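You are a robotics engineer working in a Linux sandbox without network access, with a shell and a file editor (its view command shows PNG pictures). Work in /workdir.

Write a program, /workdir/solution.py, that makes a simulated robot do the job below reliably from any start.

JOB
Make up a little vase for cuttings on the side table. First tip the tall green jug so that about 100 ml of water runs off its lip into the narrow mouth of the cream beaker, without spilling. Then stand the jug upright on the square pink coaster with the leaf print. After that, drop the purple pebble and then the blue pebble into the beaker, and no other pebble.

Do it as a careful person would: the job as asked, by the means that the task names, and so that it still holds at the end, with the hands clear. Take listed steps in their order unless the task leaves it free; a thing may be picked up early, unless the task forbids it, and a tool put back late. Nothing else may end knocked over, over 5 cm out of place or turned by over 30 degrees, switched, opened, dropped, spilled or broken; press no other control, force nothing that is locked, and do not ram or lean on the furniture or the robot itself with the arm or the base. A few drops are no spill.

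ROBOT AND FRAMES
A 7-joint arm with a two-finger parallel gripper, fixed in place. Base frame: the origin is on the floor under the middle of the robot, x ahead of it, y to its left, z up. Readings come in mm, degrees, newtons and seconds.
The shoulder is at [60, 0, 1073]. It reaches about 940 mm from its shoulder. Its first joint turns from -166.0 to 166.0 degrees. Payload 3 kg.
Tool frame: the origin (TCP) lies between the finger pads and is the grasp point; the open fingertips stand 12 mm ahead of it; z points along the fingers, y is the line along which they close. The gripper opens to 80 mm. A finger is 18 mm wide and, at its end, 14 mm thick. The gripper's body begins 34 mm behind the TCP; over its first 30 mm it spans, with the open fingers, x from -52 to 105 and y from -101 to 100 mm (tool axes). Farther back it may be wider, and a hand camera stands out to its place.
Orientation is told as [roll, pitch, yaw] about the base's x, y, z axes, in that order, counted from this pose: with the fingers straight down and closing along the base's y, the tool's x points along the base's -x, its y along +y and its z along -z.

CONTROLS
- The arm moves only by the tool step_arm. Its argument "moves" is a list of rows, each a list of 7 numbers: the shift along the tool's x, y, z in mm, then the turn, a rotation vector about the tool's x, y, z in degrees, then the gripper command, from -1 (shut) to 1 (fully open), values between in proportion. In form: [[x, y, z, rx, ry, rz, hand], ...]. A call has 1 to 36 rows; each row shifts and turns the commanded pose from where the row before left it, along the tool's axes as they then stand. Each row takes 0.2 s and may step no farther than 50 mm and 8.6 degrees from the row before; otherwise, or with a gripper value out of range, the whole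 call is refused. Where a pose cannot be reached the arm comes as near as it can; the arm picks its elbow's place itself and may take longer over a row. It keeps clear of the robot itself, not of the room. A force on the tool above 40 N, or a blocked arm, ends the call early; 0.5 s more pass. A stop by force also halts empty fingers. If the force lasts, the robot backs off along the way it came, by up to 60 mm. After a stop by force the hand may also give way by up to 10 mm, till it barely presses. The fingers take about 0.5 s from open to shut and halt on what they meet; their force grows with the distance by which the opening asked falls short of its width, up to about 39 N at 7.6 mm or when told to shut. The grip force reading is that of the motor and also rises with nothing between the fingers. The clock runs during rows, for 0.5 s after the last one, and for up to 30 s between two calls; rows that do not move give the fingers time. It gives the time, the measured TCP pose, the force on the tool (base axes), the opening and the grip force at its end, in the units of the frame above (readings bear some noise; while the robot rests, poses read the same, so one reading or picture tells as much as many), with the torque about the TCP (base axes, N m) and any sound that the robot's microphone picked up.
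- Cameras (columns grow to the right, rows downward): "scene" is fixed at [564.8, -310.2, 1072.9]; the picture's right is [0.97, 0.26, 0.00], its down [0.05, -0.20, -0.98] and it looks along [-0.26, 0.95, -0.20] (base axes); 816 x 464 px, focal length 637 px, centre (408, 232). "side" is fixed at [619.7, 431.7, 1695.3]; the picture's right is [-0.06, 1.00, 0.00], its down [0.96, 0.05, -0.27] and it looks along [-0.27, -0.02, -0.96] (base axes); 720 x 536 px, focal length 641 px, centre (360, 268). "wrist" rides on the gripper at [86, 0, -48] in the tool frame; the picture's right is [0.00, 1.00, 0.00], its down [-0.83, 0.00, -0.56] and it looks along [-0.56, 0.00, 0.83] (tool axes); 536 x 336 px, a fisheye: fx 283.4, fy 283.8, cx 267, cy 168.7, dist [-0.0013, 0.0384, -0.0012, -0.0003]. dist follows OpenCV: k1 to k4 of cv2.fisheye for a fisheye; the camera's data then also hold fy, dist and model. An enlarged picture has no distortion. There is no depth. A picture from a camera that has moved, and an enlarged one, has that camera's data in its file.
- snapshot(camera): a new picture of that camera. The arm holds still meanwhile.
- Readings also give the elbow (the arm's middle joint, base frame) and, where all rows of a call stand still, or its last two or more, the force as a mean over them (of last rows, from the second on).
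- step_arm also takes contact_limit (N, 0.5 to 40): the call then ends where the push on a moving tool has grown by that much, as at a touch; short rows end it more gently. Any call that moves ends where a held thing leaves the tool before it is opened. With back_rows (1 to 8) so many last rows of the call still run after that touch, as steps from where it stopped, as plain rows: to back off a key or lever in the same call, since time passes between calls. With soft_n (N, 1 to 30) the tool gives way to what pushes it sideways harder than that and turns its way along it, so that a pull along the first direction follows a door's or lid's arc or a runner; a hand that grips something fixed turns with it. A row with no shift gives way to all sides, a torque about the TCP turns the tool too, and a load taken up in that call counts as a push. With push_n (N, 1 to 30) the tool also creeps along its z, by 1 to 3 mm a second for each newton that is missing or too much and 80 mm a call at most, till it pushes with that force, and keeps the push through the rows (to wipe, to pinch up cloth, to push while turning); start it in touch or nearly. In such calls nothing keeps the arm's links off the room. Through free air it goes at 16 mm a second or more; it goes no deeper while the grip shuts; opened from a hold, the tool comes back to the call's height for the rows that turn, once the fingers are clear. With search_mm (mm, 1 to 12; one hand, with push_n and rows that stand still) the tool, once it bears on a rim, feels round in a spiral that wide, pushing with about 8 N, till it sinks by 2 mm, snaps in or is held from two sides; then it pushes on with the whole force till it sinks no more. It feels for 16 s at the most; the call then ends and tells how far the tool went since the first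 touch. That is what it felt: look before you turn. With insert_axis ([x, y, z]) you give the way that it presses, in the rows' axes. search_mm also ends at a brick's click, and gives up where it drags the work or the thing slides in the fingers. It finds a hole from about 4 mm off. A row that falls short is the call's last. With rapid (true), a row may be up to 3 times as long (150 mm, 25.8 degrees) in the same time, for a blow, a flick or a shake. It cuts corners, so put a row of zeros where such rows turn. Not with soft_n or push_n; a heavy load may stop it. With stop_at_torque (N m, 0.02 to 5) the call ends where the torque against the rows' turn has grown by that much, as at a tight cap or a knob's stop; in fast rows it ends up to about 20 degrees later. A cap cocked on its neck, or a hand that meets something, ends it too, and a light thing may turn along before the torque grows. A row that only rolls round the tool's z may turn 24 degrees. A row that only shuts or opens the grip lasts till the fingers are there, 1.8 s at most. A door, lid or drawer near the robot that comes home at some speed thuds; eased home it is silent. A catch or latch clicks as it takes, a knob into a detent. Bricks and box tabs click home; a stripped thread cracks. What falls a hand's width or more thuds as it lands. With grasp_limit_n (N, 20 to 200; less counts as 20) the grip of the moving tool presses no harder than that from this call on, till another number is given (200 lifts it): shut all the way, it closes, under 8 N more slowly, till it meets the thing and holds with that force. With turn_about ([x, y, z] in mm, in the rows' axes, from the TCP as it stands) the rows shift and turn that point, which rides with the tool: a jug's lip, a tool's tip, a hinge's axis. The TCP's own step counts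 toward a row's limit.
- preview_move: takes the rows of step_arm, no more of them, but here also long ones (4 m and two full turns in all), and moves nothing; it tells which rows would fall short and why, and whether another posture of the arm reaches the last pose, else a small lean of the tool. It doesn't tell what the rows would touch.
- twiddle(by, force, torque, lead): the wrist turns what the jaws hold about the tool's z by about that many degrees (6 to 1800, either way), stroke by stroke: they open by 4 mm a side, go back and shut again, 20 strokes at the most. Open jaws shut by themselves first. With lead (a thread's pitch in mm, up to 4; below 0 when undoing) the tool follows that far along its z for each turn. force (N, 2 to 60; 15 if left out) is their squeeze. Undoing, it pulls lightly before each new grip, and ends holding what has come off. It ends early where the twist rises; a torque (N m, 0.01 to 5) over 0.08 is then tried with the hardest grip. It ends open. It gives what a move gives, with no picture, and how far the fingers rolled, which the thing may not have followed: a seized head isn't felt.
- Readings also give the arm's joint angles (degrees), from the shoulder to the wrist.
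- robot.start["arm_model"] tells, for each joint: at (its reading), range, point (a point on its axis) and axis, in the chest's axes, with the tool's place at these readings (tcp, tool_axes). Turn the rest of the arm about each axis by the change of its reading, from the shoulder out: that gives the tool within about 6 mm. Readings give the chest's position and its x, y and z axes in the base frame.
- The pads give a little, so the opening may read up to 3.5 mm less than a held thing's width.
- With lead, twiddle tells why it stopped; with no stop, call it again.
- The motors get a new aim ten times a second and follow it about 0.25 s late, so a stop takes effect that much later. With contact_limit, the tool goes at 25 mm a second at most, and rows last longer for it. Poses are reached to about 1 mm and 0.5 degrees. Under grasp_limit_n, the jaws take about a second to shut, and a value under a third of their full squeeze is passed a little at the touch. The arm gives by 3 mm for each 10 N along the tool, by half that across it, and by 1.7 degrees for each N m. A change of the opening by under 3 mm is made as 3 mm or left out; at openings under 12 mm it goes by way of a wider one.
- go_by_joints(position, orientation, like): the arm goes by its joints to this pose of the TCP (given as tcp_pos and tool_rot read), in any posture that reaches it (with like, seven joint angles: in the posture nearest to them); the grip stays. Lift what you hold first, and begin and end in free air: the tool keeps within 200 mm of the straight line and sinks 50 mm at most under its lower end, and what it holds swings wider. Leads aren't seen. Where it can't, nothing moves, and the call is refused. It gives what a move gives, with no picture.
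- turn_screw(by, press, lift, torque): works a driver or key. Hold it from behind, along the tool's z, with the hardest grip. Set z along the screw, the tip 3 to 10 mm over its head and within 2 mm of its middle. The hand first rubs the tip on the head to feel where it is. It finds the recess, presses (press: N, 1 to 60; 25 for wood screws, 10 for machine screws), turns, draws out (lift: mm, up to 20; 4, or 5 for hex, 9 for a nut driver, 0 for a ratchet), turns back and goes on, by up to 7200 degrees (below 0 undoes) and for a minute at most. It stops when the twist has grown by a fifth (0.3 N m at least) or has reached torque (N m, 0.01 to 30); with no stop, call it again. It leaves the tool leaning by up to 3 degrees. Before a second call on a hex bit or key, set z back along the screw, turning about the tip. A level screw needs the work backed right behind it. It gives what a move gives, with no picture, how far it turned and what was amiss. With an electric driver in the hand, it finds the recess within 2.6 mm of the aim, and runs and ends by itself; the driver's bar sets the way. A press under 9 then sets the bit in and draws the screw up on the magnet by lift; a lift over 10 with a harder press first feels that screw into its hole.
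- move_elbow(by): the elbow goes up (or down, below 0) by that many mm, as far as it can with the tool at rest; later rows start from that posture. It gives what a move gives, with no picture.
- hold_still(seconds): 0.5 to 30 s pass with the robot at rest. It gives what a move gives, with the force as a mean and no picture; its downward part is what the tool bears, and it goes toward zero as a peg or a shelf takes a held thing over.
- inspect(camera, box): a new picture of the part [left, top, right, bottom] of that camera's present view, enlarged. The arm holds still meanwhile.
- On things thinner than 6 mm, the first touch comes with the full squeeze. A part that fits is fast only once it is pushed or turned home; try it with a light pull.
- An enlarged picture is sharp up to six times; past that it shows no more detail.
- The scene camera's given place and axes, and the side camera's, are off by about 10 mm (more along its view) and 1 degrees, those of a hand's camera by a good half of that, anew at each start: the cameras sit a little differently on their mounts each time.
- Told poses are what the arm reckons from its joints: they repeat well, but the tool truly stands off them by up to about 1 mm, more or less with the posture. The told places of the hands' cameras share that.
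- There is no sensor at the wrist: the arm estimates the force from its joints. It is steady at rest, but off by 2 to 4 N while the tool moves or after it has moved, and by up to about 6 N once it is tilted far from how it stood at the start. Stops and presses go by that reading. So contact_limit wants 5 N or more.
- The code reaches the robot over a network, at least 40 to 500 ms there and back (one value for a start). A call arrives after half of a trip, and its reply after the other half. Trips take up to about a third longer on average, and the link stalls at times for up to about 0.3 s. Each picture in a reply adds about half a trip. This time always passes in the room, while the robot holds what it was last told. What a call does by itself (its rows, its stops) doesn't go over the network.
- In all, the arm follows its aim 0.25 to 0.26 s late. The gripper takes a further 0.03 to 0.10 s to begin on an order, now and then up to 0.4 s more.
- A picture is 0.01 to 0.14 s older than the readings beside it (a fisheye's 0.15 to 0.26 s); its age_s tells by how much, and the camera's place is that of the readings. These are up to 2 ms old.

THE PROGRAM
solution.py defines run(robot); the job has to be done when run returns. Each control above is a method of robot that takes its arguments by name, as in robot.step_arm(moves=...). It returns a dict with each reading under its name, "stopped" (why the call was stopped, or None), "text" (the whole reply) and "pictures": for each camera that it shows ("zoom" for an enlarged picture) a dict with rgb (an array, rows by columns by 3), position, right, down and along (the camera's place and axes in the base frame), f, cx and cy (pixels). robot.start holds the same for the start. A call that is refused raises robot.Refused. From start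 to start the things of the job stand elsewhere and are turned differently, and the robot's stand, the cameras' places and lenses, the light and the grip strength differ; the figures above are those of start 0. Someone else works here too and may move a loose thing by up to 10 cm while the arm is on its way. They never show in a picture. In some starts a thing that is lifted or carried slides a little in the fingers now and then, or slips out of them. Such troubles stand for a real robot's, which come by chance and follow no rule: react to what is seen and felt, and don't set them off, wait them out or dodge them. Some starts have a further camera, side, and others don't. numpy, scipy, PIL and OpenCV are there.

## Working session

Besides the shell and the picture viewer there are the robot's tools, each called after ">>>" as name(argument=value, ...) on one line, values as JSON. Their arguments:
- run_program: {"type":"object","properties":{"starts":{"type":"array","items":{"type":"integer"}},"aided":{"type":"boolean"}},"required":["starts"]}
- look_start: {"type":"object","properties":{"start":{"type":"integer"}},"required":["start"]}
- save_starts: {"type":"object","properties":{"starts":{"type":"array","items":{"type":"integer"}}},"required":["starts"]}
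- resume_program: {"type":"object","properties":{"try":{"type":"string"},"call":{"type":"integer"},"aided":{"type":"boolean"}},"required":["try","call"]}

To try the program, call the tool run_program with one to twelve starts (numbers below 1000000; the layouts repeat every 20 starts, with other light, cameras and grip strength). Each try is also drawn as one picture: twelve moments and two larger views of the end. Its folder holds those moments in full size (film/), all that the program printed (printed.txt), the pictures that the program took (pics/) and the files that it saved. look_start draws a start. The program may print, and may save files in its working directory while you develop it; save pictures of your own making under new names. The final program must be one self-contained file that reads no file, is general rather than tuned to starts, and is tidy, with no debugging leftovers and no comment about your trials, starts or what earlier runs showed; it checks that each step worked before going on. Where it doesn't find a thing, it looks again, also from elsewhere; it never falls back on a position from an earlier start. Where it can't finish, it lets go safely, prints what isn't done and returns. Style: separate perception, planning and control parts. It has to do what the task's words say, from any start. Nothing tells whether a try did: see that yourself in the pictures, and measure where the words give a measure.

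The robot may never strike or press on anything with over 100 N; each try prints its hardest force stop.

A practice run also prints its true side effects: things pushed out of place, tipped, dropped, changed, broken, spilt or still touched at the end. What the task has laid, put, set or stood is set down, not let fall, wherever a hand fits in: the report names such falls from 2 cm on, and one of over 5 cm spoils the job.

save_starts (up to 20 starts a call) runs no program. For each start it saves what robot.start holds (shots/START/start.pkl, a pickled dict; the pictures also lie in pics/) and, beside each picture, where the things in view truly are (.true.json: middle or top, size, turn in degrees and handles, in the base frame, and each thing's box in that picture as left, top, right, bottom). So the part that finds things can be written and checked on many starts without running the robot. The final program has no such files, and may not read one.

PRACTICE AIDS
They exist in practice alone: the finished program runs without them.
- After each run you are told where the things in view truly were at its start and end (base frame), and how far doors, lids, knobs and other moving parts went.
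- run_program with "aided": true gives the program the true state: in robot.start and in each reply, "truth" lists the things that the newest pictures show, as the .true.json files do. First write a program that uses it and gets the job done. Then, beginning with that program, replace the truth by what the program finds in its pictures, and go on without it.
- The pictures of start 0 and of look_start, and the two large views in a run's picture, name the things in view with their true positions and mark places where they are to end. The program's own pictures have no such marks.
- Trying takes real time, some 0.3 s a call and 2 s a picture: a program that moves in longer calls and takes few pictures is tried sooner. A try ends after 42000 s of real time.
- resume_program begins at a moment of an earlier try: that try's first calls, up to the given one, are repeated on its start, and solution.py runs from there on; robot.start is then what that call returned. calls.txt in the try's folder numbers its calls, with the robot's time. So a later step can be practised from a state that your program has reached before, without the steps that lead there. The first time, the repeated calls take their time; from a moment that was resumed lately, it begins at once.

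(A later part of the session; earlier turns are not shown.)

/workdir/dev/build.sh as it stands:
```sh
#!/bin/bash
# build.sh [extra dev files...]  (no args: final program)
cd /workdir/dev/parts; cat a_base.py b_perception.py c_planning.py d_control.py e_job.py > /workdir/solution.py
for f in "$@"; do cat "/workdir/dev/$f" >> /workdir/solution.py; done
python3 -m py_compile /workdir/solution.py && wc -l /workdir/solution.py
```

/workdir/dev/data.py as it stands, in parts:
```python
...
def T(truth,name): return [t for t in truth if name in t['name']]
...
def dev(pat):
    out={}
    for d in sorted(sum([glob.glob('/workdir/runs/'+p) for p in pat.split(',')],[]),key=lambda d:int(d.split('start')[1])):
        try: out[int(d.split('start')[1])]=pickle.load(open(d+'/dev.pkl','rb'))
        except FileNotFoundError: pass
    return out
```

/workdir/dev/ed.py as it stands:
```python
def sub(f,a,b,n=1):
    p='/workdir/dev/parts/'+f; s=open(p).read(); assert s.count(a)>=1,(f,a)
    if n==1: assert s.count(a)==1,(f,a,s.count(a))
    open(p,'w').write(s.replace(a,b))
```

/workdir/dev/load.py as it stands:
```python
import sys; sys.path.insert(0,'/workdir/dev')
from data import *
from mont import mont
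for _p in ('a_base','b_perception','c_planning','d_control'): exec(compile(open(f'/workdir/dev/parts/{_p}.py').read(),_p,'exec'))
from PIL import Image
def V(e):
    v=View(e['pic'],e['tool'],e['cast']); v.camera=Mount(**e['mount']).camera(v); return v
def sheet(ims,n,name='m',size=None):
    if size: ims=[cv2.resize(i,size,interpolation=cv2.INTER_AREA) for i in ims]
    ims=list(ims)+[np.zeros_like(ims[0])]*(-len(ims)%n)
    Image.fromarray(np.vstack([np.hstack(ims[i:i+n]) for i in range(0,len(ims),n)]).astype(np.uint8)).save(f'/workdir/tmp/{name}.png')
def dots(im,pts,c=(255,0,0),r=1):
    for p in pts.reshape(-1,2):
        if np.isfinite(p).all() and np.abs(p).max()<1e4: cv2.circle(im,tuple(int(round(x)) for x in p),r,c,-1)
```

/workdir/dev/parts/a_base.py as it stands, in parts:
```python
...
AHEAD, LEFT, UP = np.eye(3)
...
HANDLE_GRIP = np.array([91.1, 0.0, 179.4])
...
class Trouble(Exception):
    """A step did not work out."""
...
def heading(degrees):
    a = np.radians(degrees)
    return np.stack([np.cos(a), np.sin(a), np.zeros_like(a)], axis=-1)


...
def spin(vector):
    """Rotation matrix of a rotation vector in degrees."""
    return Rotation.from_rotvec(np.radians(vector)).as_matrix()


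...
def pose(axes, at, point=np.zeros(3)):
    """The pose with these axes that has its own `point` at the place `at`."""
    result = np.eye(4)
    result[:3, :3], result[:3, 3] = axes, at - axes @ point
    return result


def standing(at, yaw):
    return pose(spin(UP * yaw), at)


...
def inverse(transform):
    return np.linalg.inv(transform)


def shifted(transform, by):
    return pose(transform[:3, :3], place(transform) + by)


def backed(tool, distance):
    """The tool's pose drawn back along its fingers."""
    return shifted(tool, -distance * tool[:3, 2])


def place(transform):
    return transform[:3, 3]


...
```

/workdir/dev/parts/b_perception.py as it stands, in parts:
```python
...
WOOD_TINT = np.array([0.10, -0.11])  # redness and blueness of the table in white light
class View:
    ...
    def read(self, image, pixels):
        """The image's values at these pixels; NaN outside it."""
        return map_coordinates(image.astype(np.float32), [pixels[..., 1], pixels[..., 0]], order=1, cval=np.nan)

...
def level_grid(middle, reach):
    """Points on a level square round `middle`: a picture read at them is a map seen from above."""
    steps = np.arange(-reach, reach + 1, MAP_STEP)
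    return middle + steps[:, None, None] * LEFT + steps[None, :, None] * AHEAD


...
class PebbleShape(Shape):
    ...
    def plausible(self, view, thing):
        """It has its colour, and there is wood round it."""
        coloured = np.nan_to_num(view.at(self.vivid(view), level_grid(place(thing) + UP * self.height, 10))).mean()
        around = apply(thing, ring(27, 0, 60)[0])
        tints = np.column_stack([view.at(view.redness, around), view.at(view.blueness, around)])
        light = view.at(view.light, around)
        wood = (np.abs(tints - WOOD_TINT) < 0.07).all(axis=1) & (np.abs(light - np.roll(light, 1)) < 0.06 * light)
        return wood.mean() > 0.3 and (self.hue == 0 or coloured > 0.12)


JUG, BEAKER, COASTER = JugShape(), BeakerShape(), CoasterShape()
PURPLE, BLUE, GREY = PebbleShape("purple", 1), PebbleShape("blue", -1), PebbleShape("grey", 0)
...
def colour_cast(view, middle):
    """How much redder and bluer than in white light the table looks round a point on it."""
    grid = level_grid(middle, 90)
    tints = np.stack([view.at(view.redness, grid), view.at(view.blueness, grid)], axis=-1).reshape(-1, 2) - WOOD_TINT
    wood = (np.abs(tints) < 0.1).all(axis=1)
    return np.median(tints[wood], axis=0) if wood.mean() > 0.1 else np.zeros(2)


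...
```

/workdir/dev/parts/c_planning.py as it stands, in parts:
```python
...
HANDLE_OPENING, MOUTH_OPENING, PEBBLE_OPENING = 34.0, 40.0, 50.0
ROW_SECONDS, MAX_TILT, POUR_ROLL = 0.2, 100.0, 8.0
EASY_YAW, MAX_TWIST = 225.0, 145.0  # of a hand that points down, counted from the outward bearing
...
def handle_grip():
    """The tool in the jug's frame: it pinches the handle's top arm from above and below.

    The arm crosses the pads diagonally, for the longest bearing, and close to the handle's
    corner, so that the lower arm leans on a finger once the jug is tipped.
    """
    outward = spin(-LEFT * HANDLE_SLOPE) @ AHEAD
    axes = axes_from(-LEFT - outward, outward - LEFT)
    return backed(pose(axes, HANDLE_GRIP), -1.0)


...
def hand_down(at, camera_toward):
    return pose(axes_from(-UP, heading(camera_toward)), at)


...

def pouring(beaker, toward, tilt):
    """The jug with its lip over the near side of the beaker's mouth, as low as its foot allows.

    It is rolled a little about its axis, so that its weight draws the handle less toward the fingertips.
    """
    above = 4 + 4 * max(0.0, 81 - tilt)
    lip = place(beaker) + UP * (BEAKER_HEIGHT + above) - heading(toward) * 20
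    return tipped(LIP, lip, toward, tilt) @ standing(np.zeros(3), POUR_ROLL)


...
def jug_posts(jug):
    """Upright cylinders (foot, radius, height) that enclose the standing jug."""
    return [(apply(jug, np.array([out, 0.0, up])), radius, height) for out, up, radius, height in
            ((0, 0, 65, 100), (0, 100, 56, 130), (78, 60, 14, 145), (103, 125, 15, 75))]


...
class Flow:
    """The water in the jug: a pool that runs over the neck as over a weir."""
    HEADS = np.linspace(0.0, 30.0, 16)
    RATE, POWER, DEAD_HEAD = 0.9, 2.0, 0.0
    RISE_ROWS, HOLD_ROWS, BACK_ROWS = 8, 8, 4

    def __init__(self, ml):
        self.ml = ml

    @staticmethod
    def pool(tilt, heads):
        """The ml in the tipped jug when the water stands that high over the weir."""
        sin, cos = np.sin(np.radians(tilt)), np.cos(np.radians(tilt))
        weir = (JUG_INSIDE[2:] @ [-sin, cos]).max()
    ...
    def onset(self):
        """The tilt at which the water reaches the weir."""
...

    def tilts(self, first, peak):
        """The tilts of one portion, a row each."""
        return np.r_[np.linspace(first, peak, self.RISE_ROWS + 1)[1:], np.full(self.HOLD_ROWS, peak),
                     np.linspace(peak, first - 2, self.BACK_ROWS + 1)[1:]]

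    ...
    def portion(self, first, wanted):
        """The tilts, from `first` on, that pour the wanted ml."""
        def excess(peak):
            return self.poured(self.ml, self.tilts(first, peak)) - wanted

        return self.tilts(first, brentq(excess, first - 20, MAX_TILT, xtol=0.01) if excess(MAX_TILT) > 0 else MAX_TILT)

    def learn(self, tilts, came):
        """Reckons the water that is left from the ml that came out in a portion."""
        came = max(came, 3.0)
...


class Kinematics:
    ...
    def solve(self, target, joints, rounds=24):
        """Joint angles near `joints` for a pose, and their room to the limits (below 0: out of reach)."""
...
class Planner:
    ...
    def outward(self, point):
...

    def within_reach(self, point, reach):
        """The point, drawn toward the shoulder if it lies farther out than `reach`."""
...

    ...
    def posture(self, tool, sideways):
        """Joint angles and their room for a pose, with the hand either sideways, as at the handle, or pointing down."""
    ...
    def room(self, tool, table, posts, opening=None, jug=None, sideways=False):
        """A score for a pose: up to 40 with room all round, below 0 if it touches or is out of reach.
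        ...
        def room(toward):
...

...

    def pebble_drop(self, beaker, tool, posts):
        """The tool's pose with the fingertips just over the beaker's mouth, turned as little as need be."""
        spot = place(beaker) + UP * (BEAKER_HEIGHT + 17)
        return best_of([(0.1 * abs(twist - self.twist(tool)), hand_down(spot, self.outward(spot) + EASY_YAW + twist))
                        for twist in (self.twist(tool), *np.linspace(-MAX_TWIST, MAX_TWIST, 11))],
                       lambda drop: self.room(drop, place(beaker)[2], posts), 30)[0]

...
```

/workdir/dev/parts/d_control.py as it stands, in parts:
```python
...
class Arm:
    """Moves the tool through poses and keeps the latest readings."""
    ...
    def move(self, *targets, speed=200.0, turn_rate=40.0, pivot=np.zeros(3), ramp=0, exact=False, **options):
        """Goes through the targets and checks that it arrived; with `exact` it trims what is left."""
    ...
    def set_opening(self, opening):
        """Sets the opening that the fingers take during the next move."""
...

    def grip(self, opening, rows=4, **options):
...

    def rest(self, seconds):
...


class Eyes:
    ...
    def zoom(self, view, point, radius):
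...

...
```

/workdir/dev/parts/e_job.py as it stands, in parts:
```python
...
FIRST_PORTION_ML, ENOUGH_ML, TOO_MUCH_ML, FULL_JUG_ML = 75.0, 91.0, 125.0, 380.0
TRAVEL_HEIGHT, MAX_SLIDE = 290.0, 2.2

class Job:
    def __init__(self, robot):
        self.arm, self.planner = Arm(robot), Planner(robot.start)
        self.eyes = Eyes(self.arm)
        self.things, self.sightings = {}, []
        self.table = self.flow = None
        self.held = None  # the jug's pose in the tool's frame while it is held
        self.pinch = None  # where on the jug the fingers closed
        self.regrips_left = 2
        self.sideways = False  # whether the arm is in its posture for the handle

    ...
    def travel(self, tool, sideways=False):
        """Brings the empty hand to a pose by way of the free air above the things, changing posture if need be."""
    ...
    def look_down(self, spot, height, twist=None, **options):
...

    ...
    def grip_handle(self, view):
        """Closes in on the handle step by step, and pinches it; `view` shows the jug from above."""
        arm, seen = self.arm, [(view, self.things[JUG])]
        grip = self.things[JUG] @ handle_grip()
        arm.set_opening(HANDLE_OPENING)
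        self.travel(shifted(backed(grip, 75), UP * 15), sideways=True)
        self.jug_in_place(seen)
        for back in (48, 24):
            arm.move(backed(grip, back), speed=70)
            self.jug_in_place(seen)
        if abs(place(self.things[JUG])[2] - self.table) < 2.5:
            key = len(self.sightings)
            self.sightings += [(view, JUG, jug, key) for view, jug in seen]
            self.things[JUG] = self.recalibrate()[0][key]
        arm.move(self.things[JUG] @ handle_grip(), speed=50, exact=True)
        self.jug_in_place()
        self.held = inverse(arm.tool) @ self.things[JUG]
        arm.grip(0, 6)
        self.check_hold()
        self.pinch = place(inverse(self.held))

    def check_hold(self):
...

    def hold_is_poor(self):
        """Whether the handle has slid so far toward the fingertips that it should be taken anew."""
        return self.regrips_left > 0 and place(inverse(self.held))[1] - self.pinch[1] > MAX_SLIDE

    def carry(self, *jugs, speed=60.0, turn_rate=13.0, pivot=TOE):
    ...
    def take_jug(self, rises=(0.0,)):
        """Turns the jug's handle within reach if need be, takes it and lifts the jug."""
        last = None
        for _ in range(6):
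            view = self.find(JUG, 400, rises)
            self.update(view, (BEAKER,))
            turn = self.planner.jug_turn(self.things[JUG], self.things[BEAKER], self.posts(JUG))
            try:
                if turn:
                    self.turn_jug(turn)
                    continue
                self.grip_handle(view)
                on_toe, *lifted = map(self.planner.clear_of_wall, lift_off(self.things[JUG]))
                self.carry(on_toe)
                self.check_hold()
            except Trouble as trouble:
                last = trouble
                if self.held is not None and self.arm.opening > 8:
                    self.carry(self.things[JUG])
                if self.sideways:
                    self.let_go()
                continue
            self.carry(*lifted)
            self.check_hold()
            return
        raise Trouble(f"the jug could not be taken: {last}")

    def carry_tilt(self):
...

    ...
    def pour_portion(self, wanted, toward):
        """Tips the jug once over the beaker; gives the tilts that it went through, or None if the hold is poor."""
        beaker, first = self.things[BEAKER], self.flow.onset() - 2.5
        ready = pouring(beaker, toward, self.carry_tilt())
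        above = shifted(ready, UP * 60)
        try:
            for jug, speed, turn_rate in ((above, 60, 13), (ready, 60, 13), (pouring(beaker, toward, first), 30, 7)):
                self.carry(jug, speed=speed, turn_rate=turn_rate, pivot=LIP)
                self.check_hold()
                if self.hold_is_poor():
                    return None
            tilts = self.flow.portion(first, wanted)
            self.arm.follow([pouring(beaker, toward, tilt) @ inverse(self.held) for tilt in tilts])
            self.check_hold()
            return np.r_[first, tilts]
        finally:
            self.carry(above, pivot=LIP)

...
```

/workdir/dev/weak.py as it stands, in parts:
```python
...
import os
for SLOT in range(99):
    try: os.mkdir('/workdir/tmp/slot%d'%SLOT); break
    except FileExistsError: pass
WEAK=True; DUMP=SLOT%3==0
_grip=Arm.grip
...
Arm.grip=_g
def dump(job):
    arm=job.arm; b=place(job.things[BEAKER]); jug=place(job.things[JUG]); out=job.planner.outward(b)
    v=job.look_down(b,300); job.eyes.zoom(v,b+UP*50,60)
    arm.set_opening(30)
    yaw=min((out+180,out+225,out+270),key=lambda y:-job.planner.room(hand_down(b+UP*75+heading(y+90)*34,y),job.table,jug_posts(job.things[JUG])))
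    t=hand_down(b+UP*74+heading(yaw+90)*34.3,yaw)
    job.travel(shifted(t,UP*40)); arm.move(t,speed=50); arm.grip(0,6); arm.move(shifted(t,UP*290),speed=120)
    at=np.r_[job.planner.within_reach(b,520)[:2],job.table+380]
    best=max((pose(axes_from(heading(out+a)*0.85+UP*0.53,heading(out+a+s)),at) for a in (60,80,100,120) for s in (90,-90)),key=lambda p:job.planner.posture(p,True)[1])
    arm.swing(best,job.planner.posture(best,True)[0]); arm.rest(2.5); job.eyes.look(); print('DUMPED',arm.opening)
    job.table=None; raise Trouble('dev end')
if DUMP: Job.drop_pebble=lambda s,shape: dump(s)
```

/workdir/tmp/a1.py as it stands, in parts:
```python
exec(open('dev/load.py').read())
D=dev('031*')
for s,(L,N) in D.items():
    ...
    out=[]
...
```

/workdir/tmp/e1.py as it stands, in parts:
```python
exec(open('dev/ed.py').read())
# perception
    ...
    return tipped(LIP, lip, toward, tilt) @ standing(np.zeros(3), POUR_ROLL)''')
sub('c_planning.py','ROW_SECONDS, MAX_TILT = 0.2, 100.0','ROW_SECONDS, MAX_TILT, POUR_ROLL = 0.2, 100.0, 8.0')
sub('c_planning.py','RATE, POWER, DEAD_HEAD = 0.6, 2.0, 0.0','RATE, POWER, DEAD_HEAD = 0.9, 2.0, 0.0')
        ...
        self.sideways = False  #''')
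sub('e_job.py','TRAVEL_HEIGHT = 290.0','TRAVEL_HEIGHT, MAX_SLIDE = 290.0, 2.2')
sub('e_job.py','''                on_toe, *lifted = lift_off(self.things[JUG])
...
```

```bash
cd /workdir && cat > tmp/e2.py <<'EOF'
exec(open('dev/ed.py').read())
sub('b_perception.py','grid = level_grid(middle, 90)','grid = level_grid(middle, 140)')
sub('b_perception.py','wood = (np.abs(tints) < 0.1).all(axis=1)','wood = (np.abs(tints) < 0.12).all(axis=1)')
sub('b_perception.py','np.abs(tints - WOOD_TINT) < 0.07)','np.abs(tints - WOOD_TINT) < 0.1)')
sub('b_perception.py','wood.mean() > 0.3 and (self.hue == 0 or coloured > 0.12)','wood.mean() > 0.4 and (self.hue == 0 or coloured > 0.15)')
sub('c_planning.py','return backed(pose(axes, HANDLE_GRIP), -1.0)','return backed(pose(axes, HANDLE_GRIP), 0.5)')
sub('c_planning.py','''def pouring(beaker, toward, tilt):
    """The jug with its lip over the near side of the beaker's mouth, as low as its foot allows.

    It is rolled a little about its axis, so that its weight draws the handle less toward the fingertips.
    """''','''def pouring(beaker, toward, tilt, roll=0.0):
    """The jug with its lip over the near side of the beaker's mouth, as low as its foot allows.

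    With a `roll` about its axis, its weight draws the handle deeper between the fingers.
    """''')
sub('c_planning.py','standing(np.zeros(3), POUR_ROLL)','standing(np.zeros(3), roll)')
sub('c_planning.py','ROW_SECONDS, MAX_TILT, POUR_ROLL = 0.2, 100.0, 8.0','ROW_SECONDS, MAX_TILT = 0.2, 100.0')
sub('c_planning.py','    RISE_ROWS, HOLD_ROWS, BACK_ROWS = 8, 8, 4\n','''    # The course of a portion, a row each: 0 is the tilt at which it begins and 1 its peak.
    COURSE = np.array([0.04, 0.14, 0.28, 0.44, 0.6, 0.75, 0.87, 0.96, *[1.0] * 8, 0.8, 0.5, 0.24, 0.03, -0.12, -0.22, -0.28, -0.3])
''')
sub('c_planning.py','''        return np.r_[np.linspace(first, peak, self.RISE_ROWS + 1)[1:], np.full(self.HOLD_ROWS, peak),
                     np.linspace(peak, first - 2, self.BACK_ROWS + 1)[1:]]''','''        return first + (peak - first) * self.COURSE''')
sub('c_planning.py','''brentq(excess, first - 20, MAX_TILT, xtol=0.01)''','''brentq(excess, first, MAX_TILT, xtol=0.01)''')
sub('c_planning.py','''    def pebble_drop(self, beaker, tool, posts):
        """The tool's pose with the fingertips just over the beaker's mouth, turned as little as need be."""''','''    def pebble_drop(self, beaker, tool, posts):
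        """The tool's pose with the fingertips just over the beaker's mouth, turned as little as need be."""''')
sub('e_job.py','''    def hold_is_poor(self):
        """Whether the handle has slid so far toward the fingertips that it should be taken anew."""
        return self.regrips_left > 0 and place(inverse(self.held))[1] - self.pinch[1] > MAX_SLIDE
''','''    def slide(self):
        """How far the handle has slid toward the fingertips since they closed."""
        return place(inverse(self.held))[1] - self.pinch[1]

    def hold_is_poor(self):
        """Whether the handle has slid so far, or prises the fingers so far apart, that it should be taken anew."""
        sound = -5.0 < self.slide() < 2.2 and self.arm.opening < self.pinch_opening + 1.8
        return self.regrips_left > 0 and not sound
''')
sub('e_job.py','''        self.pinch = place(inverse(self.held))
''','''        self.pinch, self.pinch_opening = place(inverse(self.held)), arm.opening
''')
sub('e_job.py','self.pinch = None  # where on the jug the fingers closed','self.pinch = self.pinch_opening = None  # where on the jug the fingers closed, and how far')
sub('e_job.py','TRAVEL_HEIGHT, MAX_SLIDE = 290.0, 2.2','TRAVEL_HEIGHT = 290.0')
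sub('e_job.py','''        ready = pouring(beaker, toward, self.carry_tilt())
''','''        roll = np.clip(2.5 + 1.5 * self.slide(), -2, 7)
        ready = pouring(beaker, toward, self.carry_tilt(), roll)
''')
sub('e_job.py','(pouring(beaker, toward, first), 30, 7)','(pouring(beaker, toward, first, roll), 30, 7)')
sub('e_job.py','[pouring(beaker, toward, tilt) @','[pouring(beaker, toward, tilt, roll) @')
EOF
python3 tmp/e2.py && python3 - <<'EOF'
s=open('/workdir/dev/weak.py').read()
a=s.index('def dump(job)')
s=s[:a].replace("for SLOT in range(99):\n    try: os.mkdir('/workdir/tmp/slot%d'%SLOT); break\n    except FileExistsError: pass\nWEAK=True; DUMP=SLOT%3==0","def slot(name):\n    for k in range(99):\n        try: os.mkdir('/workdir/tmp/%s%d'%(name,k)); return k\n        except FileExistsError: pass\nWEAK=True")+'''def dump(job):
    arm=job.arm; b=place(job.things[BEAKER]); out=job.planner.outward(b); P=job.planner
    v=job.look_down(b,300); job.eyes.zoom(v,b+UP*50,60)
    arm.set_opening(30); best=None
    at=np.r_[P.within_reach(b,540)[:2],job.table+400]
    for yaw in out+np.arange(120,331,30):
        t=hand_down(b+UP*74+heading(yaw+90)*34.3,yaw)
        if P.room(t,job.table,jug_posts(job.things[JUG]),30)<5: continue
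        for sg in (1,-1):
            q=P.posture(t,False)[0]; ps=[pose(t[:3,:3]@spin(AHEAD*sg*a),at) for a in range(0,121,10)]; m=99
            for p in ps: q,r=P.arm.solve(p,q); m=min(m,r)
            if best is None or m>best[0]: best=(m,t,ps)
    m,t,ps=best
    job.travel(shifted(t,UP*40)); arm.move(t,speed=50); arm.grip(0,6); arm.move(shifted(t,UP*290),ps[0],speed=120)
    with suppress(Trouble): arm.move(*ps[1:])
    arm.rest(2.0); print('DUMPED',round(m),arm.opening,[t.get('tilt') for t in arm.robot.snapshot(camera='wrist')['truth'] if 'beaker' in t['name']])
    job.table=None; raise Trouble('dev end')
_dp=Job.drop_pebble
def _drop(s,shape):
    if shape is PURPLE and slot('slot')%4==0: dump(s)
    _dp(s,shape)
Job.drop_pebble=_drop
_run2=run
def run(robot):
    if 'arm_model' in robot.start: return _run2(robot)
    exec(open('/workdir/dev/res.py').read(),dict(globals(),robot=robot))
'''
open('/workdir/dev/weak.py','w').write(s)
open('/workdir/dev/res.py','w').write('''
class J: pass
JOB=J(); Arm.call=_call; Trouble.__init__=_tinit
arm=Arm(robot); arm.command=-1.0
_grip(arm,arm.opening+10)
r=robot.snapshot(camera='wrist'); robot.snapshot(camera='scene')
arm.move(shifted(arm.tool,UP*60)); arm.rest(0.5); r=robot.snapshot(camera='wrist')
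print([(t['centre'],t.get('tilt')) for t in r['truth'] if 'pebble' in t['name']][:2])
''')
EOF
rm -rf tmp/slot*; dev/build.sh parts/z_dev.py weak.py; cat > tmp/a8.py <<'EOF'
exec(open('dev/load.py').read())
f=Flow(240); o=f.onset(); t=f.portion(o-2.5,75); print(o,t)
f.learn(t,70); print(f.ml,f.onset(),f.portion(f.onset()-2.5,30).max())
L,N=dev('031_start5')[5]
for e in L:
    if e['tag'].startswith('drop_pebble'): print(e['tag'][11:],e['t'],np.round(place(e['tool'])),e['opening'],[t['centre'] for t in T(e['truth'],'pebble')][:2])
EOF
python3 tmp/a8.py | head -24
```

```text
1623 /workdir/solution.py
84.71701253490706 [82.5 83.4 84.5 85.9 87.2 88.4 89.4 90.2 90.5 90.5 90.5 90.5 90.5 90.5 90.5 90.5 88.8 86.4 84.2 82.5 81.2 80.4 79.9 79.7]
164.0196354712134 88.03175911692493 91.2921103228473
/take_pebble/find 175.0 [375. 350. 983.] 49.7 [[417.0, 359.0, 699.0], [276.0, 284.0, 699.0]]
/take_pebble 184.6 [416. 332. 793.] 49.7 [[417.0, 359.0, 699.0], [276.0, 284.0, 699.0]]
/take_pebble 188.4 [417. 348. 735.] 49.7 [[378.0, 325.0, 699.0], [276.0, 284.0, 699.0]]
/take_pebble/find 196.0 [392. 393. 983.] 49.7 [[378.0, 325.0, 699.0], [276.0, 284.0, 699.0]]
/take_pebble 201.8 [396. 304. 793.] 49.7 [[378.0, 325.0, 699.0], [276.0, 284.0, 699.0]]
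/take_pebble 205.7 [386. 315. 735.] 49.7 [[378.0, 325.0, 699.0], [276.0, 284.0, 699.0]]
/take_pebble/find 219.5 [349. 357. 982.] 49.7 [[394.0, 292.0, 699.0], [276.0, 284.0, 699.0]]
/take_pebble 225.1 [395. 291. 795.] 49.7 [[394.0, 292.0, 699.0], [276.0, 284.0, 699.0]]
/take_pebble 228.9 [395. 291. 735.] 49.7 [[394.0, 292.0, 699.0], [276.0, 284.0, 699.0]]
/take_pebble/find 242.8 [366. 324. 982.] 50.4 [[427.0, 254.0, 699.0], [276.0, 284.0, 699.0]]
/take_pebble 250.8 [426. 252. 795.] 50.4 [[427.0, 254.0, 699.0], [276.0, 284.0, 699.0]]
/take_pebble 254.8 [426. 253. 735.] 50.4 [[427.0, 254.0, 699.0], [276.0, 284.0, 699.0]]
/release_pebble 266.8 [358. 422. 830.] 25.9 [[358.0, 422.0, 825.0], [276.0, 284.0, 699.0]]
/release_pebble 270.6 [357. 421. 792.] 25.9 [[357.0, 421.0, 788.0], [276.0, 284.0, 699.0]]
 278.2 [ 399.  407. 1023.] 36.0 [[365.0, 410.0, 707.0], [276.0, 284.0, 699.0]]
/take_pebble/find 283.1 [319. 271. 981.] 50.0 [[365.0, 410.0, 707.0], [276.0, 284.0, 699.0]]
/take_pebble 290.7 [277. 283. 795.] 50.0 [[365.0, 410.0, 707.0], [276.0, 284.0, 699.0]]
/take_pebble 294.8 [276. 285. 734.] 50.0 [[365.0, 410.0, 707.0], [276.0, 284.0, 699.0]]
/release_pebble 306.3 [359. 422. 830.] 25.2 [[365.0, 410.0, 707.0], [358.0, 421.0, 825.0]]
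/release_pebble 310.1 [358. 421. 792.] 25.2 [[365.0, 410.0, 707.0], [357.0, 421.0, 787.0]]
 318.4 [ 324.  449. 1022.] 35.3 [[369.0, 410.0, 706.0], [346.0, 421.0, 706.0]]
```

```bash
cd /workdir && python3 - <<'EOF'
exec(open('dev/ed.py').read())
sub('e_job.py','''        last = None
        for _ in range(5):''','''        last = None
        for _ in range(8):''')
EOF
dev/build.sh parts/z_dev.py weak.py
```

```text
1623 /workdir/solution.py
```

>>> run_program(starts=[0,1,15,23,24,27,29,31,32,33,36,38], aided=true)

```text
start 0: the program ran to its end; ended at 273 s after 162 calls; force stops 0; side effects: my beaker tipped; spilled 102 ml or g; my beaker was pushed out of place; my beaker is still touched; something was spilt; picture: runs/032_start0/film.png
truly, at the start (base frame, mm): enamel jug middle [512.0, 413.0, 805.0], turned 135.0 degrees; stoneware beaker middle [415.0, 521.0, 732.0], turned 84.0 degrees; printed coaster middle [647.0, 566.0, 692.0], turned -70.0 degrees; polished pebble middle [340.0, 421.0, 699.0], turned -94.0 degrees; polished pebble middle [286.0, 482.0, 699.0], turned 102.0 degrees
truly, at the end (base frame, mm): enamel jug middle [634.0, 543.0, 810.0], turned 149.0 degrees; stoneware beaker middle [356.0, 451.0, 1135.0], turned 39.0 degrees; printed coaster middle [647.0, 566.0, 692.0], turned -70.0 degrees; polished pebble middle [340.0, 421.0, 699.0], turned -94.0 degrees; polished pebble middle [286.0, 482.0, 699.0], turned 102.0 degrees
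fill 266 [10.89  0.07 29.22  0.06] z 690.4 ['pi', 'cr', 'gr', 'pu', 'bl', 'gr']
lvl 0 33.1 0.01; REGRIP [ 0.6 -6.  -0.4]; lvl 0 34.6 0.01; pour 266 75 81.2 89.3; lvl 76 30.3 0.13; pour 191 24 84.3 89.6; lvl 108 39.2 0.14; The beaker holds about 108 ml.
stand [9.40e-01 5.00e-02 1.32e+02]
DUMPED 55 5.0 [121]
trouble@ _drop/dump 272 dev end
Stopped, because dev end. Not done: drop the purple pebble into the beaker; drop the blue pebble into the beaker.
t 272.5 F 23.3

start 1: the program ran to its end; ended at 279 s after 162 calls; force stops 0; side effects: none; picture: runs/032_start1/film.png
truly, at the start (base frame, mm): enamel jug middle [553.0, 356.0, 805.0], turned 115.0 degrees; stoneware beaker middle [458.0, 571.0, 732.0], turned -119.0 degrees; printed coaster middle [608.0, 614.0, 692.0], turned 57.0 degrees; polished pebble middle [387.0, 375.0, 699.0], turned -173.0 degrees; polished pebble middle [450.0, 461.0, 699.0], turned 169.0 degrees
truly, at the end (base frame, mm): enamel jug middle [597.0, 589.0, 810.0], turned 153.0 degrees; stoneware beaker middle [458.0, 571.0, 732.0], turned -120.0 degrees; printed coaster middle [608.0, 614.0, 692.0], turned 57.0 degrees; polished pebble middle [467.0, 561.0, 706.0], turned -127.0 degrees; polished pebble middle [445.0, 569.0, 703.0], turned 92.0 degrees; polished pebble middle [503.0, 644.0, 699.0], turned -135.0 degrees; side table middle [531.0, 489.0, 347.0], turned -135.0 degrees
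fill 232 [10.76  0.08 26.28  0.07] z 691.0 ['pi', 'cr', 'gr', 'pu', 'bl', 'gr']
lvl 0 14.4 0.01; pour 232 75 82.5 90.8; lvl 87 33.4 0.15; pour 159 13 85.8 90.2; lvl 92 34.7 0.14; The beaker holds about 92 ml.
stand [  0.92   0.58 100.  ]
trouble@ _drop/drop_pebble/take_pebble/pebble_in_place 207 the purple pebble is not where it was
The job is done.
t 279.0 F 41.2

start 15: the program ran to its end; ended at 259 s after 155 calls; force stops 0; side effects: none; picture: runs/032_start15/film.png
truly, at the start (base frame, mm): enamel jug middle [509.0, 268.0, 805.0], turned 135.0 degrees; stoneware beaker middle [445.0, 385.0, 732.0], turned 125.0 degrees; printed coaster middle [656.0, 365.0, 692.0], turned -130.0 degrees; polished pebble middle [354.0, 344.0, 699.0], turned -15.0 degrees; polished pebble middle [301.0, 402.0, 699.0], turned -56.0 degrees; polished pebble middle [457.0, 527.0, 699.0], turned -135.0 degrees
truly, at the end (base frame, mm): enamel jug middle [638.0, 344.0, 810.0], turned 136.0 degrees; stoneware beaker middle [445.0, 385.0, 732.0], turned 125.0 degrees; printed coaster middle [656.0, 365.0, 692.0], turned -130.0 degrees; polished pebble middle [438.0, 400.0, 706.0], turned 32.0 degrees; polished pebble middle [456.0, 383.0, 703.0], turned -117.0 degrees; polished pebble middle [457.0, 527.0, 699.0], turned -135.0 degrees; side table middle [485.0, 372.0, 347.0], turned -135.0 degrees
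fill 239 [10.26  0.09 26.32  0.08] z 689.7 ['pi', 'cr', 'gr', 'pu', 'bl', 'gr']
lvl 0 27.0 0.01; pour 239 75 82.3 90.5; lvl 83 32.3 0.15; pour 165 17 85.5 90.3; lvl 101 37.4 0.15; The beaker holds about 101 ml.
stand [0.84 1.66 0.  ]
The job is done.
t 259.1 F 21.6

start 23: the program ran to its end; ended at 162 s after 101 calls; force stops 0; side effects: my beaker tipped; spilled 100 ml or g; my beaker was pushed out of place; my beaker is still touched; something was spilt; picture: runs/032_start23/film.png
truly, at the start (base frame, mm): enamel jug middle [693.0, -5.0, 805.0], turned 90.0 degrees; stoneware beaker middle [743.0, 200.0, 732.0], turned -44.0 degrees; printed coaster middle [887.0, 135.0, 692.0], turned -87.0 degrees; polished pebble middle [649.0, 95.0, 699.0], turned -22.0 degrees; polished pebble middle [640.0, 220.0, 699.0], turned 23.0 degrees
truly, at the end (base frame, mm): enamel jug middle [860.0, 125.0, 810.0], turned 112.0 degrees; stoneware beaker middle [569.0, 110.0, 1076.0], turned 5.0 degrees; printed coaster middle [887.0, 135.0, 692.0], turned -87.0 degrees; polished pebble middle [649.0, 95.0, 699.0], turned -22.0 degrees; polished pebble middle [640.0, 220.0, 699.0], turned 23.0 degrees
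truly, parts that move: clip tuner button slides from 0 (shut) to 3 (open) mm: -0 at the start, -0 to -0 on the way, -0 at the end
fill 270 [11.14  0.1  29.77  0.06] z 691.5 ['pi', 'cr', 'gr', 'pu', 'bl', 'gr']
lvl 0 21.4 0.01; pour 270 75 81.0 89.2; lvl 107 39.1 0.13; The beaker holds about 107 ml.
stand [0.91 2.86 0.  ]
DUMPED 47 4.2 [119]
trouble@ _drop/dump 162 dev end
Stopped, because dev end. Not done: drop the purple pebble into the beaker; drop the blue pebble into the beaker.
t 161.7 F 23.0

start 24: the program ran to its end; ended at 321 s after 210 calls; force stops 0; side effects: spilled 80 ml or g; something was spilt; picture: runs/032_start24/film.png
truly, at the start (base frame, mm): enamel jug middle [468.0, 284.0, 805.0], turned -41.0 degrees; stoneware beaker middle [413.0, 498.0, 732.0], turned -135.0 degrees; printed coaster middle [595.0, 467.0, 692.0], turned 24.0 degrees; polished pebble middle [393.0, 406.0, 699.0], turned 7.0 degrees; polished pebble middle [266.0, 361.0, 699.0], turned 39.0 degrees
truly, at the end (base frame, mm): enamel jug middle [585.0, 442.0, 810.0], turned 159.0 degrees; stoneware beaker middle [413.0, 497.0, 732.0], turned -135.0 degrees; printed coaster middle [595.0, 468.0, 692.0], turned 24.0 degrees; polished pebble middle [414.0, 509.0, 703.0], turned -10.0 degrees; polished pebble middle [421.0, 484.0, 707.0], turned 27.0 degrees; polished pebble middle [438.0, 580.0, 699.0], turned -135.0 degrees; side table middle [467.0, 424.0, 347.0], turned -135.0 degrees
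fill 264 [11.92  0.08 30.07  0.08] z 689.8 ['pi', 'cr', 'gr', 'pu', 'bl', 'gr']
lvl 0 16.2 0.01; pour 264 75 81.2 89.4; lvl 78 30.9 0.13; REGRIP [ 0.4 -2.2 -0.2]; lvl 78 30.9 0.14; pour 189 22 84.4 89.5; lvl 110 39.8 0.14; The beaker holds about 110 ml.
stand [0.87 0.59 4.  ]
The job is done.
t 320.5 F 28.1

start 27: the program ran to its end; ended at 261 s after 132 calls; force stops 0; side effects: my beaker tipped; spilled 88 ml or g; my beaker was pushed out of place; my beaker is still touched; something was spilt; picture: runs/032_start27/film.png
truly, at the start (base frame, mm): enamel jug middle [469.0, 195.0, 805.0], turned -52.0 degrees; stoneware beaker middle [322.0, 418.0, 732.0], turned 36.0 degrees; printed coaster middle [537.0, 401.0, 692.0], turned -101.0 degrees; polished pebble middle [276.0, 241.0, 699.0], turned 160.0 degrees; polished pebble middle [325.0, 291.0, 699.0], turned -14.0 degrees; polished pebble middle [392.0, 463.0, 699.0], turned -135.0 degrees
truly, at the end (base frame, mm): enamel jug middle [522.0, 378.0, 810.0], turned 145.0 degrees; stoneware beaker middle [314.0, 423.0, 1137.0], turned 68.0 degrees; printed coaster middle [537.0, 401.0, 692.0], turned -101.0 degrees; polished pebble middle [276.0, 241.0, 699.0], turned 160.0 degrees; polished pebble middle [325.0, 291.0, 699.0], turned -14.0 degrees; polished pebble middle [392.0, 463.0, 699.0], turned -135.0 degrees
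fill 224 [10.63  0.11 25.44  0.09] z 690.2 ['pi', 'gr', 'cr', 'pu', 'bl', 'gr']
lvl 0 17.6 0.01; pour 224 75 82.9 91.2; lvl 84 32.5 0.15; pour 150 16 86.2 90.9; lvl 95 35.5 0.15; The beaker holds about 95 ml.
stand [ 0.87  0.73 36.  ]
DUMPED 47 6.6 [121]
trouble@ _drop/dump 260 dev end
Stopped, because dev end. Not done: drop the purple pebble into the beaker; drop the blue pebble into the beaker.
t 259.9 F 22.8

start 29: the program ran to its end; ended at 233 s after 153 calls; force stops 0; side effects: none; picture: runs/032_start29/film.png
truly, at the start (base frame, mm): enamel jug middle [594.0, 282.0, 805.0], turned 135.0 degrees; stoneware beaker middle [471.0, 505.0, 732.0], turned -134.0 degrees; printed coaster middle [667.0, 480.0, 692.0], turned 153.0 degrees; polished pebble middle [503.0, 341.0, 699.0], turned -124.0 degrees; polished pebble middle [378.0, 388.0, 699.0], turned 22.0 degrees
truly, at the end (base frame, mm): enamel jug middle [656.0, 457.0, 810.0], turned 155.0 degrees; stoneware beaker middle [471.0, 505.0, 732.0], turned -134.0 degrees; printed coaster middle [667.0, 480.0, 692.0], turned 153.0 degrees; polished pebble middle [476.0, 514.0, 703.0], turned -59.0 degrees; polished pebble middle [465.0, 490.0, 707.0], turned -21.0 degrees; polished pebble middle [542.0, 542.0, 699.0], turned -135.0 degrees; side table middle [570.0, 386.0, 347.0], turned -135.0 degrees
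truly, parts that move: clip tuner button slides from 0 (shut) to 3 (open) mm: -0 at the start, -0 to -0 on the way, -0 at the end
fill 256 [ 9.9   0.11 27.37  0.07] z 689.5 ['pi', 'gr', 'cr', 'pu', 'bl', 'gr']
lvl 0 34.2 0.01; pour 256 75 81.6 89.8; lvl 63 26.7 0.18; pour 178 37 84.9 91.0; lvl 113 40.6 0.15; The beaker holds about 113 ml.
stand [0.92 1.25 4.  ]
The job is done.
t 233.1 F 41.9

start 31: the program ran to its end; ended at 271 s after 159 calls; force stops 0; side effects: none; picture: runs/032_start31/film.png
truly, at the start (base frame, mm): enamel jug middle [511.0, 386.0, 805.0], turned -131.0 degrees; stoneware beaker middle [399.0, 522.0, 732.0], turned -167.0 degrees; printed coaster middle [618.0, 570.0, 692.0], turned -70.0 degrees; polished pebble middle [478.0, 580.0, 699.0], turned -137.0 degrees; polished pebble middle [310.0, 435.0, 699.0], turned 71.0 degrees
truly, at the end (base frame, mm): enamel jug middle [610.0, 543.0, 810.0], turned 165.0 degrees; stoneware beaker middle [398.0, 522.0, 732.0], turned -167.0 degrees; printed coaster middle [618.0, 570.0, 692.0], turned -70.0 degrees; polished pebble middle [442.0, 549.0, 699.0], turned -1.0 degrees; polished pebble middle [310.0, 435.0, 699.0], turned 71.0 degrees; polished pebble middle [450.0, 663.0, 699.0], turned -135.0 degrees; side table middle [479.0, 507.0, 347.0], turned -135.0 degrees
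truly, parts that move: radiator valve turns from 0 (shut) to 270 (open) degrees: 0 at the start, 0 to 0 on the way, 0 at the end
fill 234 [11.22  0.09 26.86  0.08] z 689.5 ['pi', 'cr', 'gr', 'pu', 'bl', 'gr']
lvl 0 25.6 0.02; pour 234 75 82.5 90.8; lvl 59 25.5 0.19; pour 156 41 85.9 92.4; lvl 117 41.9 0.15; The beaker holds about 117 ml.
stand [ 0.82  1.41 44.  ]
STOP _drop/drop_pebble/release_pebble/move/follow/drive 231.4 stopped in row 5: the held thing left the tool; the commanded pose is now the measured one
trouble@ _drop/drop_pebble/release_pebble/move/follow/drive 231 stopped in row 5: the held thing left the tool; the commanded pose is 
trouble@ _drop/drop_pebble/take_pebble/pebble_grip 235 there is no room to take the pebble
trouble@ _drop/drop_pebble/take_pebble/pebble_grip 241 there is no room to take the pebble
trouble@ _drop/drop_pebble/take_pebble/pebble_grip 246 there is no room to take the pebble
trouble@ _drop/drop_pebble/take_pebble/pebble_grip 251 there is no room to take the pebble
trouble@ _drop/drop_pebble/take_pebble/pebble_grip 256 there is no room to take the pebble
trouble@ _drop/drop_pebble/take_pebble/pebble_grip 262 there is no room to take the pebble
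trouble@ _drop/drop_pebble/take_pebble/pebble_grip 267 there is no room to take the pebble
trouble@ _drop/drop_pebble 267 there is no room to take the pebble
Stopped, because there is no room to take the pebble. Not done: drop the purple pebble into the beaker; drop the blue pebble into the beaker.
t 270.7 F 23.2

start 32: the program ran to its end; ended at 268 s after 153 calls; force stops 0; side effects: none; picture: runs/032_start32/film.png
truly, at the start (base frame, mm): enamel jug middle [625.0, 455.0, 805.0], turned 135.0 degrees; stoneware beaker middle [415.0, 571.0, 732.0], turned -165.0 degrees; printed coaster middle [701.0, 600.0, 692.0], turned 51.0 degrees; polished pebble middle [519.0, 659.0, 699.0], turned 49.0 degrees; polished pebble middle [555.0, 548.0, 699.0], turned 15.0 degrees
truly, at the end (base frame, mm): enamel jug middle [687.0, 578.0, 810.0], turned 148.0 degrees; stoneware beaker middle [415.0, 571.0, 732.0], turned -165.0 degrees; printed coaster middle [701.0, 600.0, 692.0], turned 51.0 degrees; polished pebble middle [398.0, 568.0, 707.0], turned 100.0 degrees; polished pebble middle [426.0, 575.0, 707.0], turned 146.0 degrees; polished pebble middle [573.0, 714.0, 699.0], turned -135.0 degrees; side table middle [601.0, 559.0, 347.0], turned -135.0 degrees
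truly, parts that move: clip tuner button slides from 0 (shut) to 3 (open) mm: -0 at the start, -0 to -0 on the way, -0 at the end
fill 231 [ 8.8   0.07 24.23  0.07] z 690.5 ['gr', 'pi', 'cr', 'pu', 'bl', 'gr']
lvl 0 25.9 0.01; pour 231 75 82.6 90.9; lvl 83 32.1 0.14; pour 158 17 85.8 90.7; lvl 108 39.2 0.14; The beaker holds about 108 ml.
stand [ 0.84  1.04 80.  ]
The job is done.
t 268.1 F 29.5

start 33: the program ran to its end; ended at 405 s after 222 calls; force stops 0; side effects: none; picture: runs/032_start33/film.png
truly, at the start (base frame, mm): enamel jug middle [674.0, 271.0, 805.0], turned -40.0 degrees; stoneware beaker middle [496.0, 408.0, 732.0], turned -67.0 degrees; printed coaster middle [731.0, 529.0, 692.0], turned 141.0 degrees; polished pebble middle [530.0, 289.0, 699.0], turned -83.0 degrees; polished pebble middle [595.0, 396.0, 699.0], turned -140.0 degrees
truly, at the end (base frame, mm): enamel jug middle [647.0, 226.0, 805.0], turned 157.0 degrees; stoneware beaker middle [496.0, 408.0, 732.0], turned -67.0 degrees; printed coaster middle [731.0, 529.0, 692.0], turned 141.0 degrees; polished pebble middle [530.0, 289.0, 699.0], turned -83.0 degrees; polished pebble middle [595.0, 396.0, 699.0], turned -140.0 degrees
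fill 251 [10.83  0.09 27.87  0.09] z 689.7 ['pi', 'gr', 'cr', 'pu', 'bl', 'gr']
trouble@ take_jug/grip_handle/jug_in_place 88 the jug is not where it was
lvl 0 22.3 0.01; pour 251 75 81.8 90.0; lvl 51 23.2 0.19; REGRIP [ 0.1 -1.9 -0.1]; trouble@ pour/_regrip/regrip/take_jug/grip_handle/jug_in_place 221 the jug is not where it was
trouble@ pour/_regrip/regrip/take_jug/grip_handle/jug_in_place 242 the jug is not where it was
trouble@ pour/_regrip/regrip/take_jug/grip_handle/jug_in_place 264 the jug is not where it was
trouble@ pour/_regrip/regrip/take_jug/grip_handle/jug_in_place 289 the jug is not where it was
lvl 52 23.4 0.19; pour 170 48 85.2 92.2; lvl 133 46.3 0.16; The beaker holds about 133 ml.
trouble@ pour 378 the beaker holds 133 ml
Stopped, because the beaker holds 133 ml. Not done: pour about 100 ml into the beaker; stand the jug on the coaster; drop the purple pebble into the beaker; drop the blue pebble into the beaker.
t 404.3 F 20.6

start 36: the program ran to its end; ended at 213 s after 129 calls; force stops 0; side effects: enamel jug tipped; spilled 90 ml or g; enamel jug is still touched; enamel jug was dropped, not set down; something was spilt; picture: runs/032_start36/film.png
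truly, at the start (base frame, mm): enamel jug middle [600.0, 268.0, 805.0], turned -28.0 degrees; stoneware beaker middle [475.0, 475.0, 732.0], turned -136.0 degrees; printed coaster middle [731.0, 480.0, 692.0], turned -179.0 degrees; polished pebble middle [573.0, 422.0, 699.0], turned 61.0 degrees; polished pebble middle [368.0, 397.0, 699.0], turned -68.0 degrees
truly, at the end (base frame, mm): enamel jug middle [166.0, 170.0, 106.0], turned 110.0 degrees; stoneware beaker middle [475.0, 475.0, 732.0], turned -136.0 degrees; printed coaster middle [731.0, 480.0, 692.0], turned -179.0 degrees; polished pebble middle [573.0, 422.0, 699.0], turned 61.0 degrees; polished pebble middle [368.0, 397.0, 699.0], turned -68.0 degrees
fill 218 [10.7   0.09 25.05  0.09] z 689.9 ['pi', 'cr', 'gr', 'pu', 'bl', 'gr']
lvl 0 15.8 0.01; REGRIP [-0.9 -2.4  0.7]; lvl 0 28.6 0.00; STOP pour/pour_portion/carry/move/follow/drive 205.3 stopped in row 5: the held thing left the tool; the commanded pose is now the measured one
trouble@ pour/pour_portion/carry/move/follow/drive 205 stopped in row 5: the held thing left the tool; the commanded pose is 
Stopped, because stopped in row 5: the held thing left the tool; the commanded pose is now the measured one. Not done: pour about 100 ml into the beaker; stand the jug on the coaster; drop the purple pebble into the beaker; drop the blue pebble into the beaker.
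trouble@ withdraw/put_jug/check_hold 213 the jug is not safely in the hand
The hand could not withdraw: the jug is not safely in the hand.
t 212.6 F 28.5

start 38: the program ran to its end; ended at 261 s after 176 calls; force stops 0; side effects: none; picture: runs/032_start38/film.png
truly, at the start (base frame, mm): enamel jug middle [509.0, 330.0, 805.0], turned -133.0 degrees; stoneware beaker middle [464.0, 509.0, 732.0], turned -50.0 degrees; printed coaster middle [614.0, 504.0, 692.0], turned 42.0 degrees; polished pebble middle [363.0, 403.0, 699.0], turned -172.0 degrees; polished pebble middle [288.0, 435.0, 699.0], turned -94.0 degrees
truly, at the end (base frame, mm): enamel jug middle [479.0, 326.0, 805.0], turned 158.0 degrees; stoneware beaker middle [464.0, 509.0, 732.0], turned -50.0 degrees; printed coaster middle [614.0, 504.0, 692.0], turned 42.0 degrees; polished pebble middle [363.0, 403.0, 699.0], turned -172.0 degrees; polished pebble middle [288.0, 435.0, 699.0], turned -94.0 degrees
fill 240 [10.86  0.12 27.04  0.07] z 690.1 ['pi', 'cr', 'gr', 'pu', 'bl', 'gr']
trouble@ take_jug/grip_handle/travel/swing/drive/_logged 62 the robot refused a call: it found no way there; nothing moved
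lvl 0 24.1 0.01; pour 240 75 82.2 90.5; lvl 45 21.4 0.18; REGRIP [ 2.2 -0.7 -1.1]; lvl 46 21.8 0.18; pour 158 54 85.8 93.1; lvl 144 49.5 0.14; The beaker holds about 144 ml.
trouble@ pour 239 the beaker holds 144 ml
Stopped, because the beaker holds 144 ml. Not done: pour about 100 ml into the beaker; stand the jug on the coaster; drop the purple pebble into the beaker; drop the blue pebble into the beaker.
t 260.8 F 23.0
```

```bash
cd /workdir && sed -i "s/D=dev('031\*')/D=dev(sys.argv[1])/" tmp/a1.py && python3 tmp/a1.py '032_start33,032_start36,032_start38,032_start24,032_start0'
```

```text
start 0
   grip_h 0/0 o12.0 s23.0 y0.8 | take_j 15/15 o12.0 s21.8 y0.7 | take_j 30/30 o12.0 s24.2 y-7.0 | peek 71/71 o12.6 s23.6 y-5.2 | put_ju 29/29 o12.0 s24.6 y-4.9 | grip_h 1/0 o12.0 s22.2 y1.0 | take_j 15/14 o12.0 s23.2 y0.9 | take_j 29/29 o12.0 s22.4 y0.7 | peek 72/72 o12.4 s22.8 y0.8 | pour_p 74/73 o12.4 s22.9 y0.7 | pour_p 74/73 o12.4 s23.0 y0.5 | pour_p 81/81 o12.6 s22.9 y0.5 | pour_p 79/78 o12.6 s22.5 y-0.3 | peek 74/73 o12.8 s22.9 y-0.1 | pour_p 74/73 o12.8 s22.4 y-0.1 | pour_p 74/74 o12.8 s22.3 y0.1 | pour_p 84/84 o12.8 s22.5 y0.0 | pour_p 83/82 o12.8 s22.5 y-0.1 | peek 74/73 o12.8 s22.4 y0.1 | peek 74/74 o12.6 s24.1 y0.3 | put_ju 28/28 o12.0 s22.8 y-0.1
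start 24
   grip_h 0/0 o12.0 s22.5 y0.1 | take_j 15/14 o12.0 s23.1 y-0.1 | take_j 30/30 o12.0 s23.4 y0.2 | peek 71/70 o13.0 s23.1 y0.5 | pour_p 73/73 o13.0 s25.0 y0.2 | pour_p 74/73 o13.0 s24.2 y-0.4 | pour_p 81/81 o13.2 s22.6 y-1.1 | pour_p 78/78 o13.5 s23.0 y-2.5 | peek 73/73 o13.8 s22.9 y-2.0 | put_ju 32/32 o12.0 s24.0 y-0.3 | grip_h 1/0 o12.0 s21.5 y0.4 | take_j 14/14 o12.0 s22.4 y0.2 | take_j 30/30 o12.0 s22.1 y0.2 | peek 71/71 o12.5 s22.1 y0.7 | pour_p 73/72 o13.2 s22.1 y-1.0 | pour_p 73/73 o13.2 s22.6 y-1.4 | pour_p 84/84 o13.2 s23.8 y-1.4 | pour_p 83/83 o13.5 s22.8 y-1.6 | peek 74/73 o13.5 s23.2 y-1.6 | peek 74/74 o13.5 s22.3 y-0.9 | put_ju 31/31 o12.0 s23.0 y-1.8
start 33
   grip_h 0/0 o11.9 s22.4 y1.1 | take_j 14/14 o11.9 s22.4 y0.7 | take_j 30/30 o11.9 s24.5 y0.7 | peek 72/72 o12.4 s23.0 y1.0 | pour_p 72/72 o13.1 s22.1 y0.1 | pour_p 74/73 o13.1 s22.4 y-0.3 | pour_p 82/81 o13.1 s23.3 y-0.5 | pour_p 78/77 o14.0 s22.8 y-1.4 | peek 74/73 o13.9 s22.6 y-0.8 | put_ju 32/32 o11.9 s23.6 y-1.3 | grip_h 0/0 o12.1 s22.6 y0.4 | take_j 15/14 o11.9 s22.0 y0.6 | take_j 30/30 o11.9 s22.6 y0.6 | peek 72/72 o12.4 s21.6 y0.4 | pour_p 74/74 o12.4 s21.4 y0.3 | pour_p 74/74 o12.4 s22.0 y0.3 | pour_p 85/85 o12.4 s23.3 y0.2 | pour_p 83/83 o12.8 s23.1 y-0.5 | peek 74/74 o12.8 s22.1 y-0.6 | put_ju 29/29 o11.9 s22.7 y-0.3
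start 36
   grip_h 0/0 o12.1 s23.5 y0.4 | take_j 14/15 o11.8 s20.7 y0.5 | take_j 30/30 o11.8 s20.4 y0.3 | peek 72/73 o12.4 s19.5 y0.7 | pour_p 73/74 o12.7 s21.0 y-0.3 | pour_p 74/74 o12.7 s21.6 y-0.9 | pour_p 79/80 o13.9 s22.4 y-2.0 | put_ju 33/33 o11.8 s20.7 y-0.9 | grip_h 1/0 o11.8 s24.1 y1.1 | take_j 14/14 o11.8 s24.0 y0.8 | take_j 30/29 o11.8 s23.3 y0.8 | peek 68/68 o12.7 s30.4 y1.1 | pour_p 69/69 o13.9 s34.1 y1.6
start 38
   grip_h 0/0 o11.8 s22.3 y0.7 | take_j 15/14 o11.8 s23.0 y0.4 | take_j 30/29 o11.8 s23.4 y0.6 | peek 73/73 o12.3 s23.4 y0.4 | pour_p 73/73 o12.3 s25.9 y-0.0 | pour_p 74/74 o12.6 s25.1 y-0.4 | pour_p 81/81 o12.9 s24.8 y-0.8 | pour_p 79/79 o13.4 s24.5 y-1.2 | peek 74/74 o13.4 s23.1 y-1.1 | pour_p 74/74 o13.4 s23.2 y-0.8 | pour_p 74/74 o13.4 s25.1 y-0.1 | pour_p 85/85 o13.7 s24.8 y0.1 | put_ju 31/31 o11.8 s24.3 y-1.4 | grip_h 0/0 o11.8 s20.0 y0.5 | take_j 15/15 o11.8 s21.6 y0.4 | take_j 30/30 o11.8 s21.0 y0.3 | peek 73/73 o12.3 s21.8 y0.6 | pour_p 73/74 o12.3 s23.1 y0.3 | pour_p 74/74 o12.3 s23.2 y-0.1 | pour_p 85/85 o12.6 s23.8 y-0.4 | pour_p 84/84 o12.6 s23.8 y-0.5 | peek 75/75 o12.6 s22.7 y-0.6 | put_ju 28/28 o11.8 s22.3 y-0.6
```

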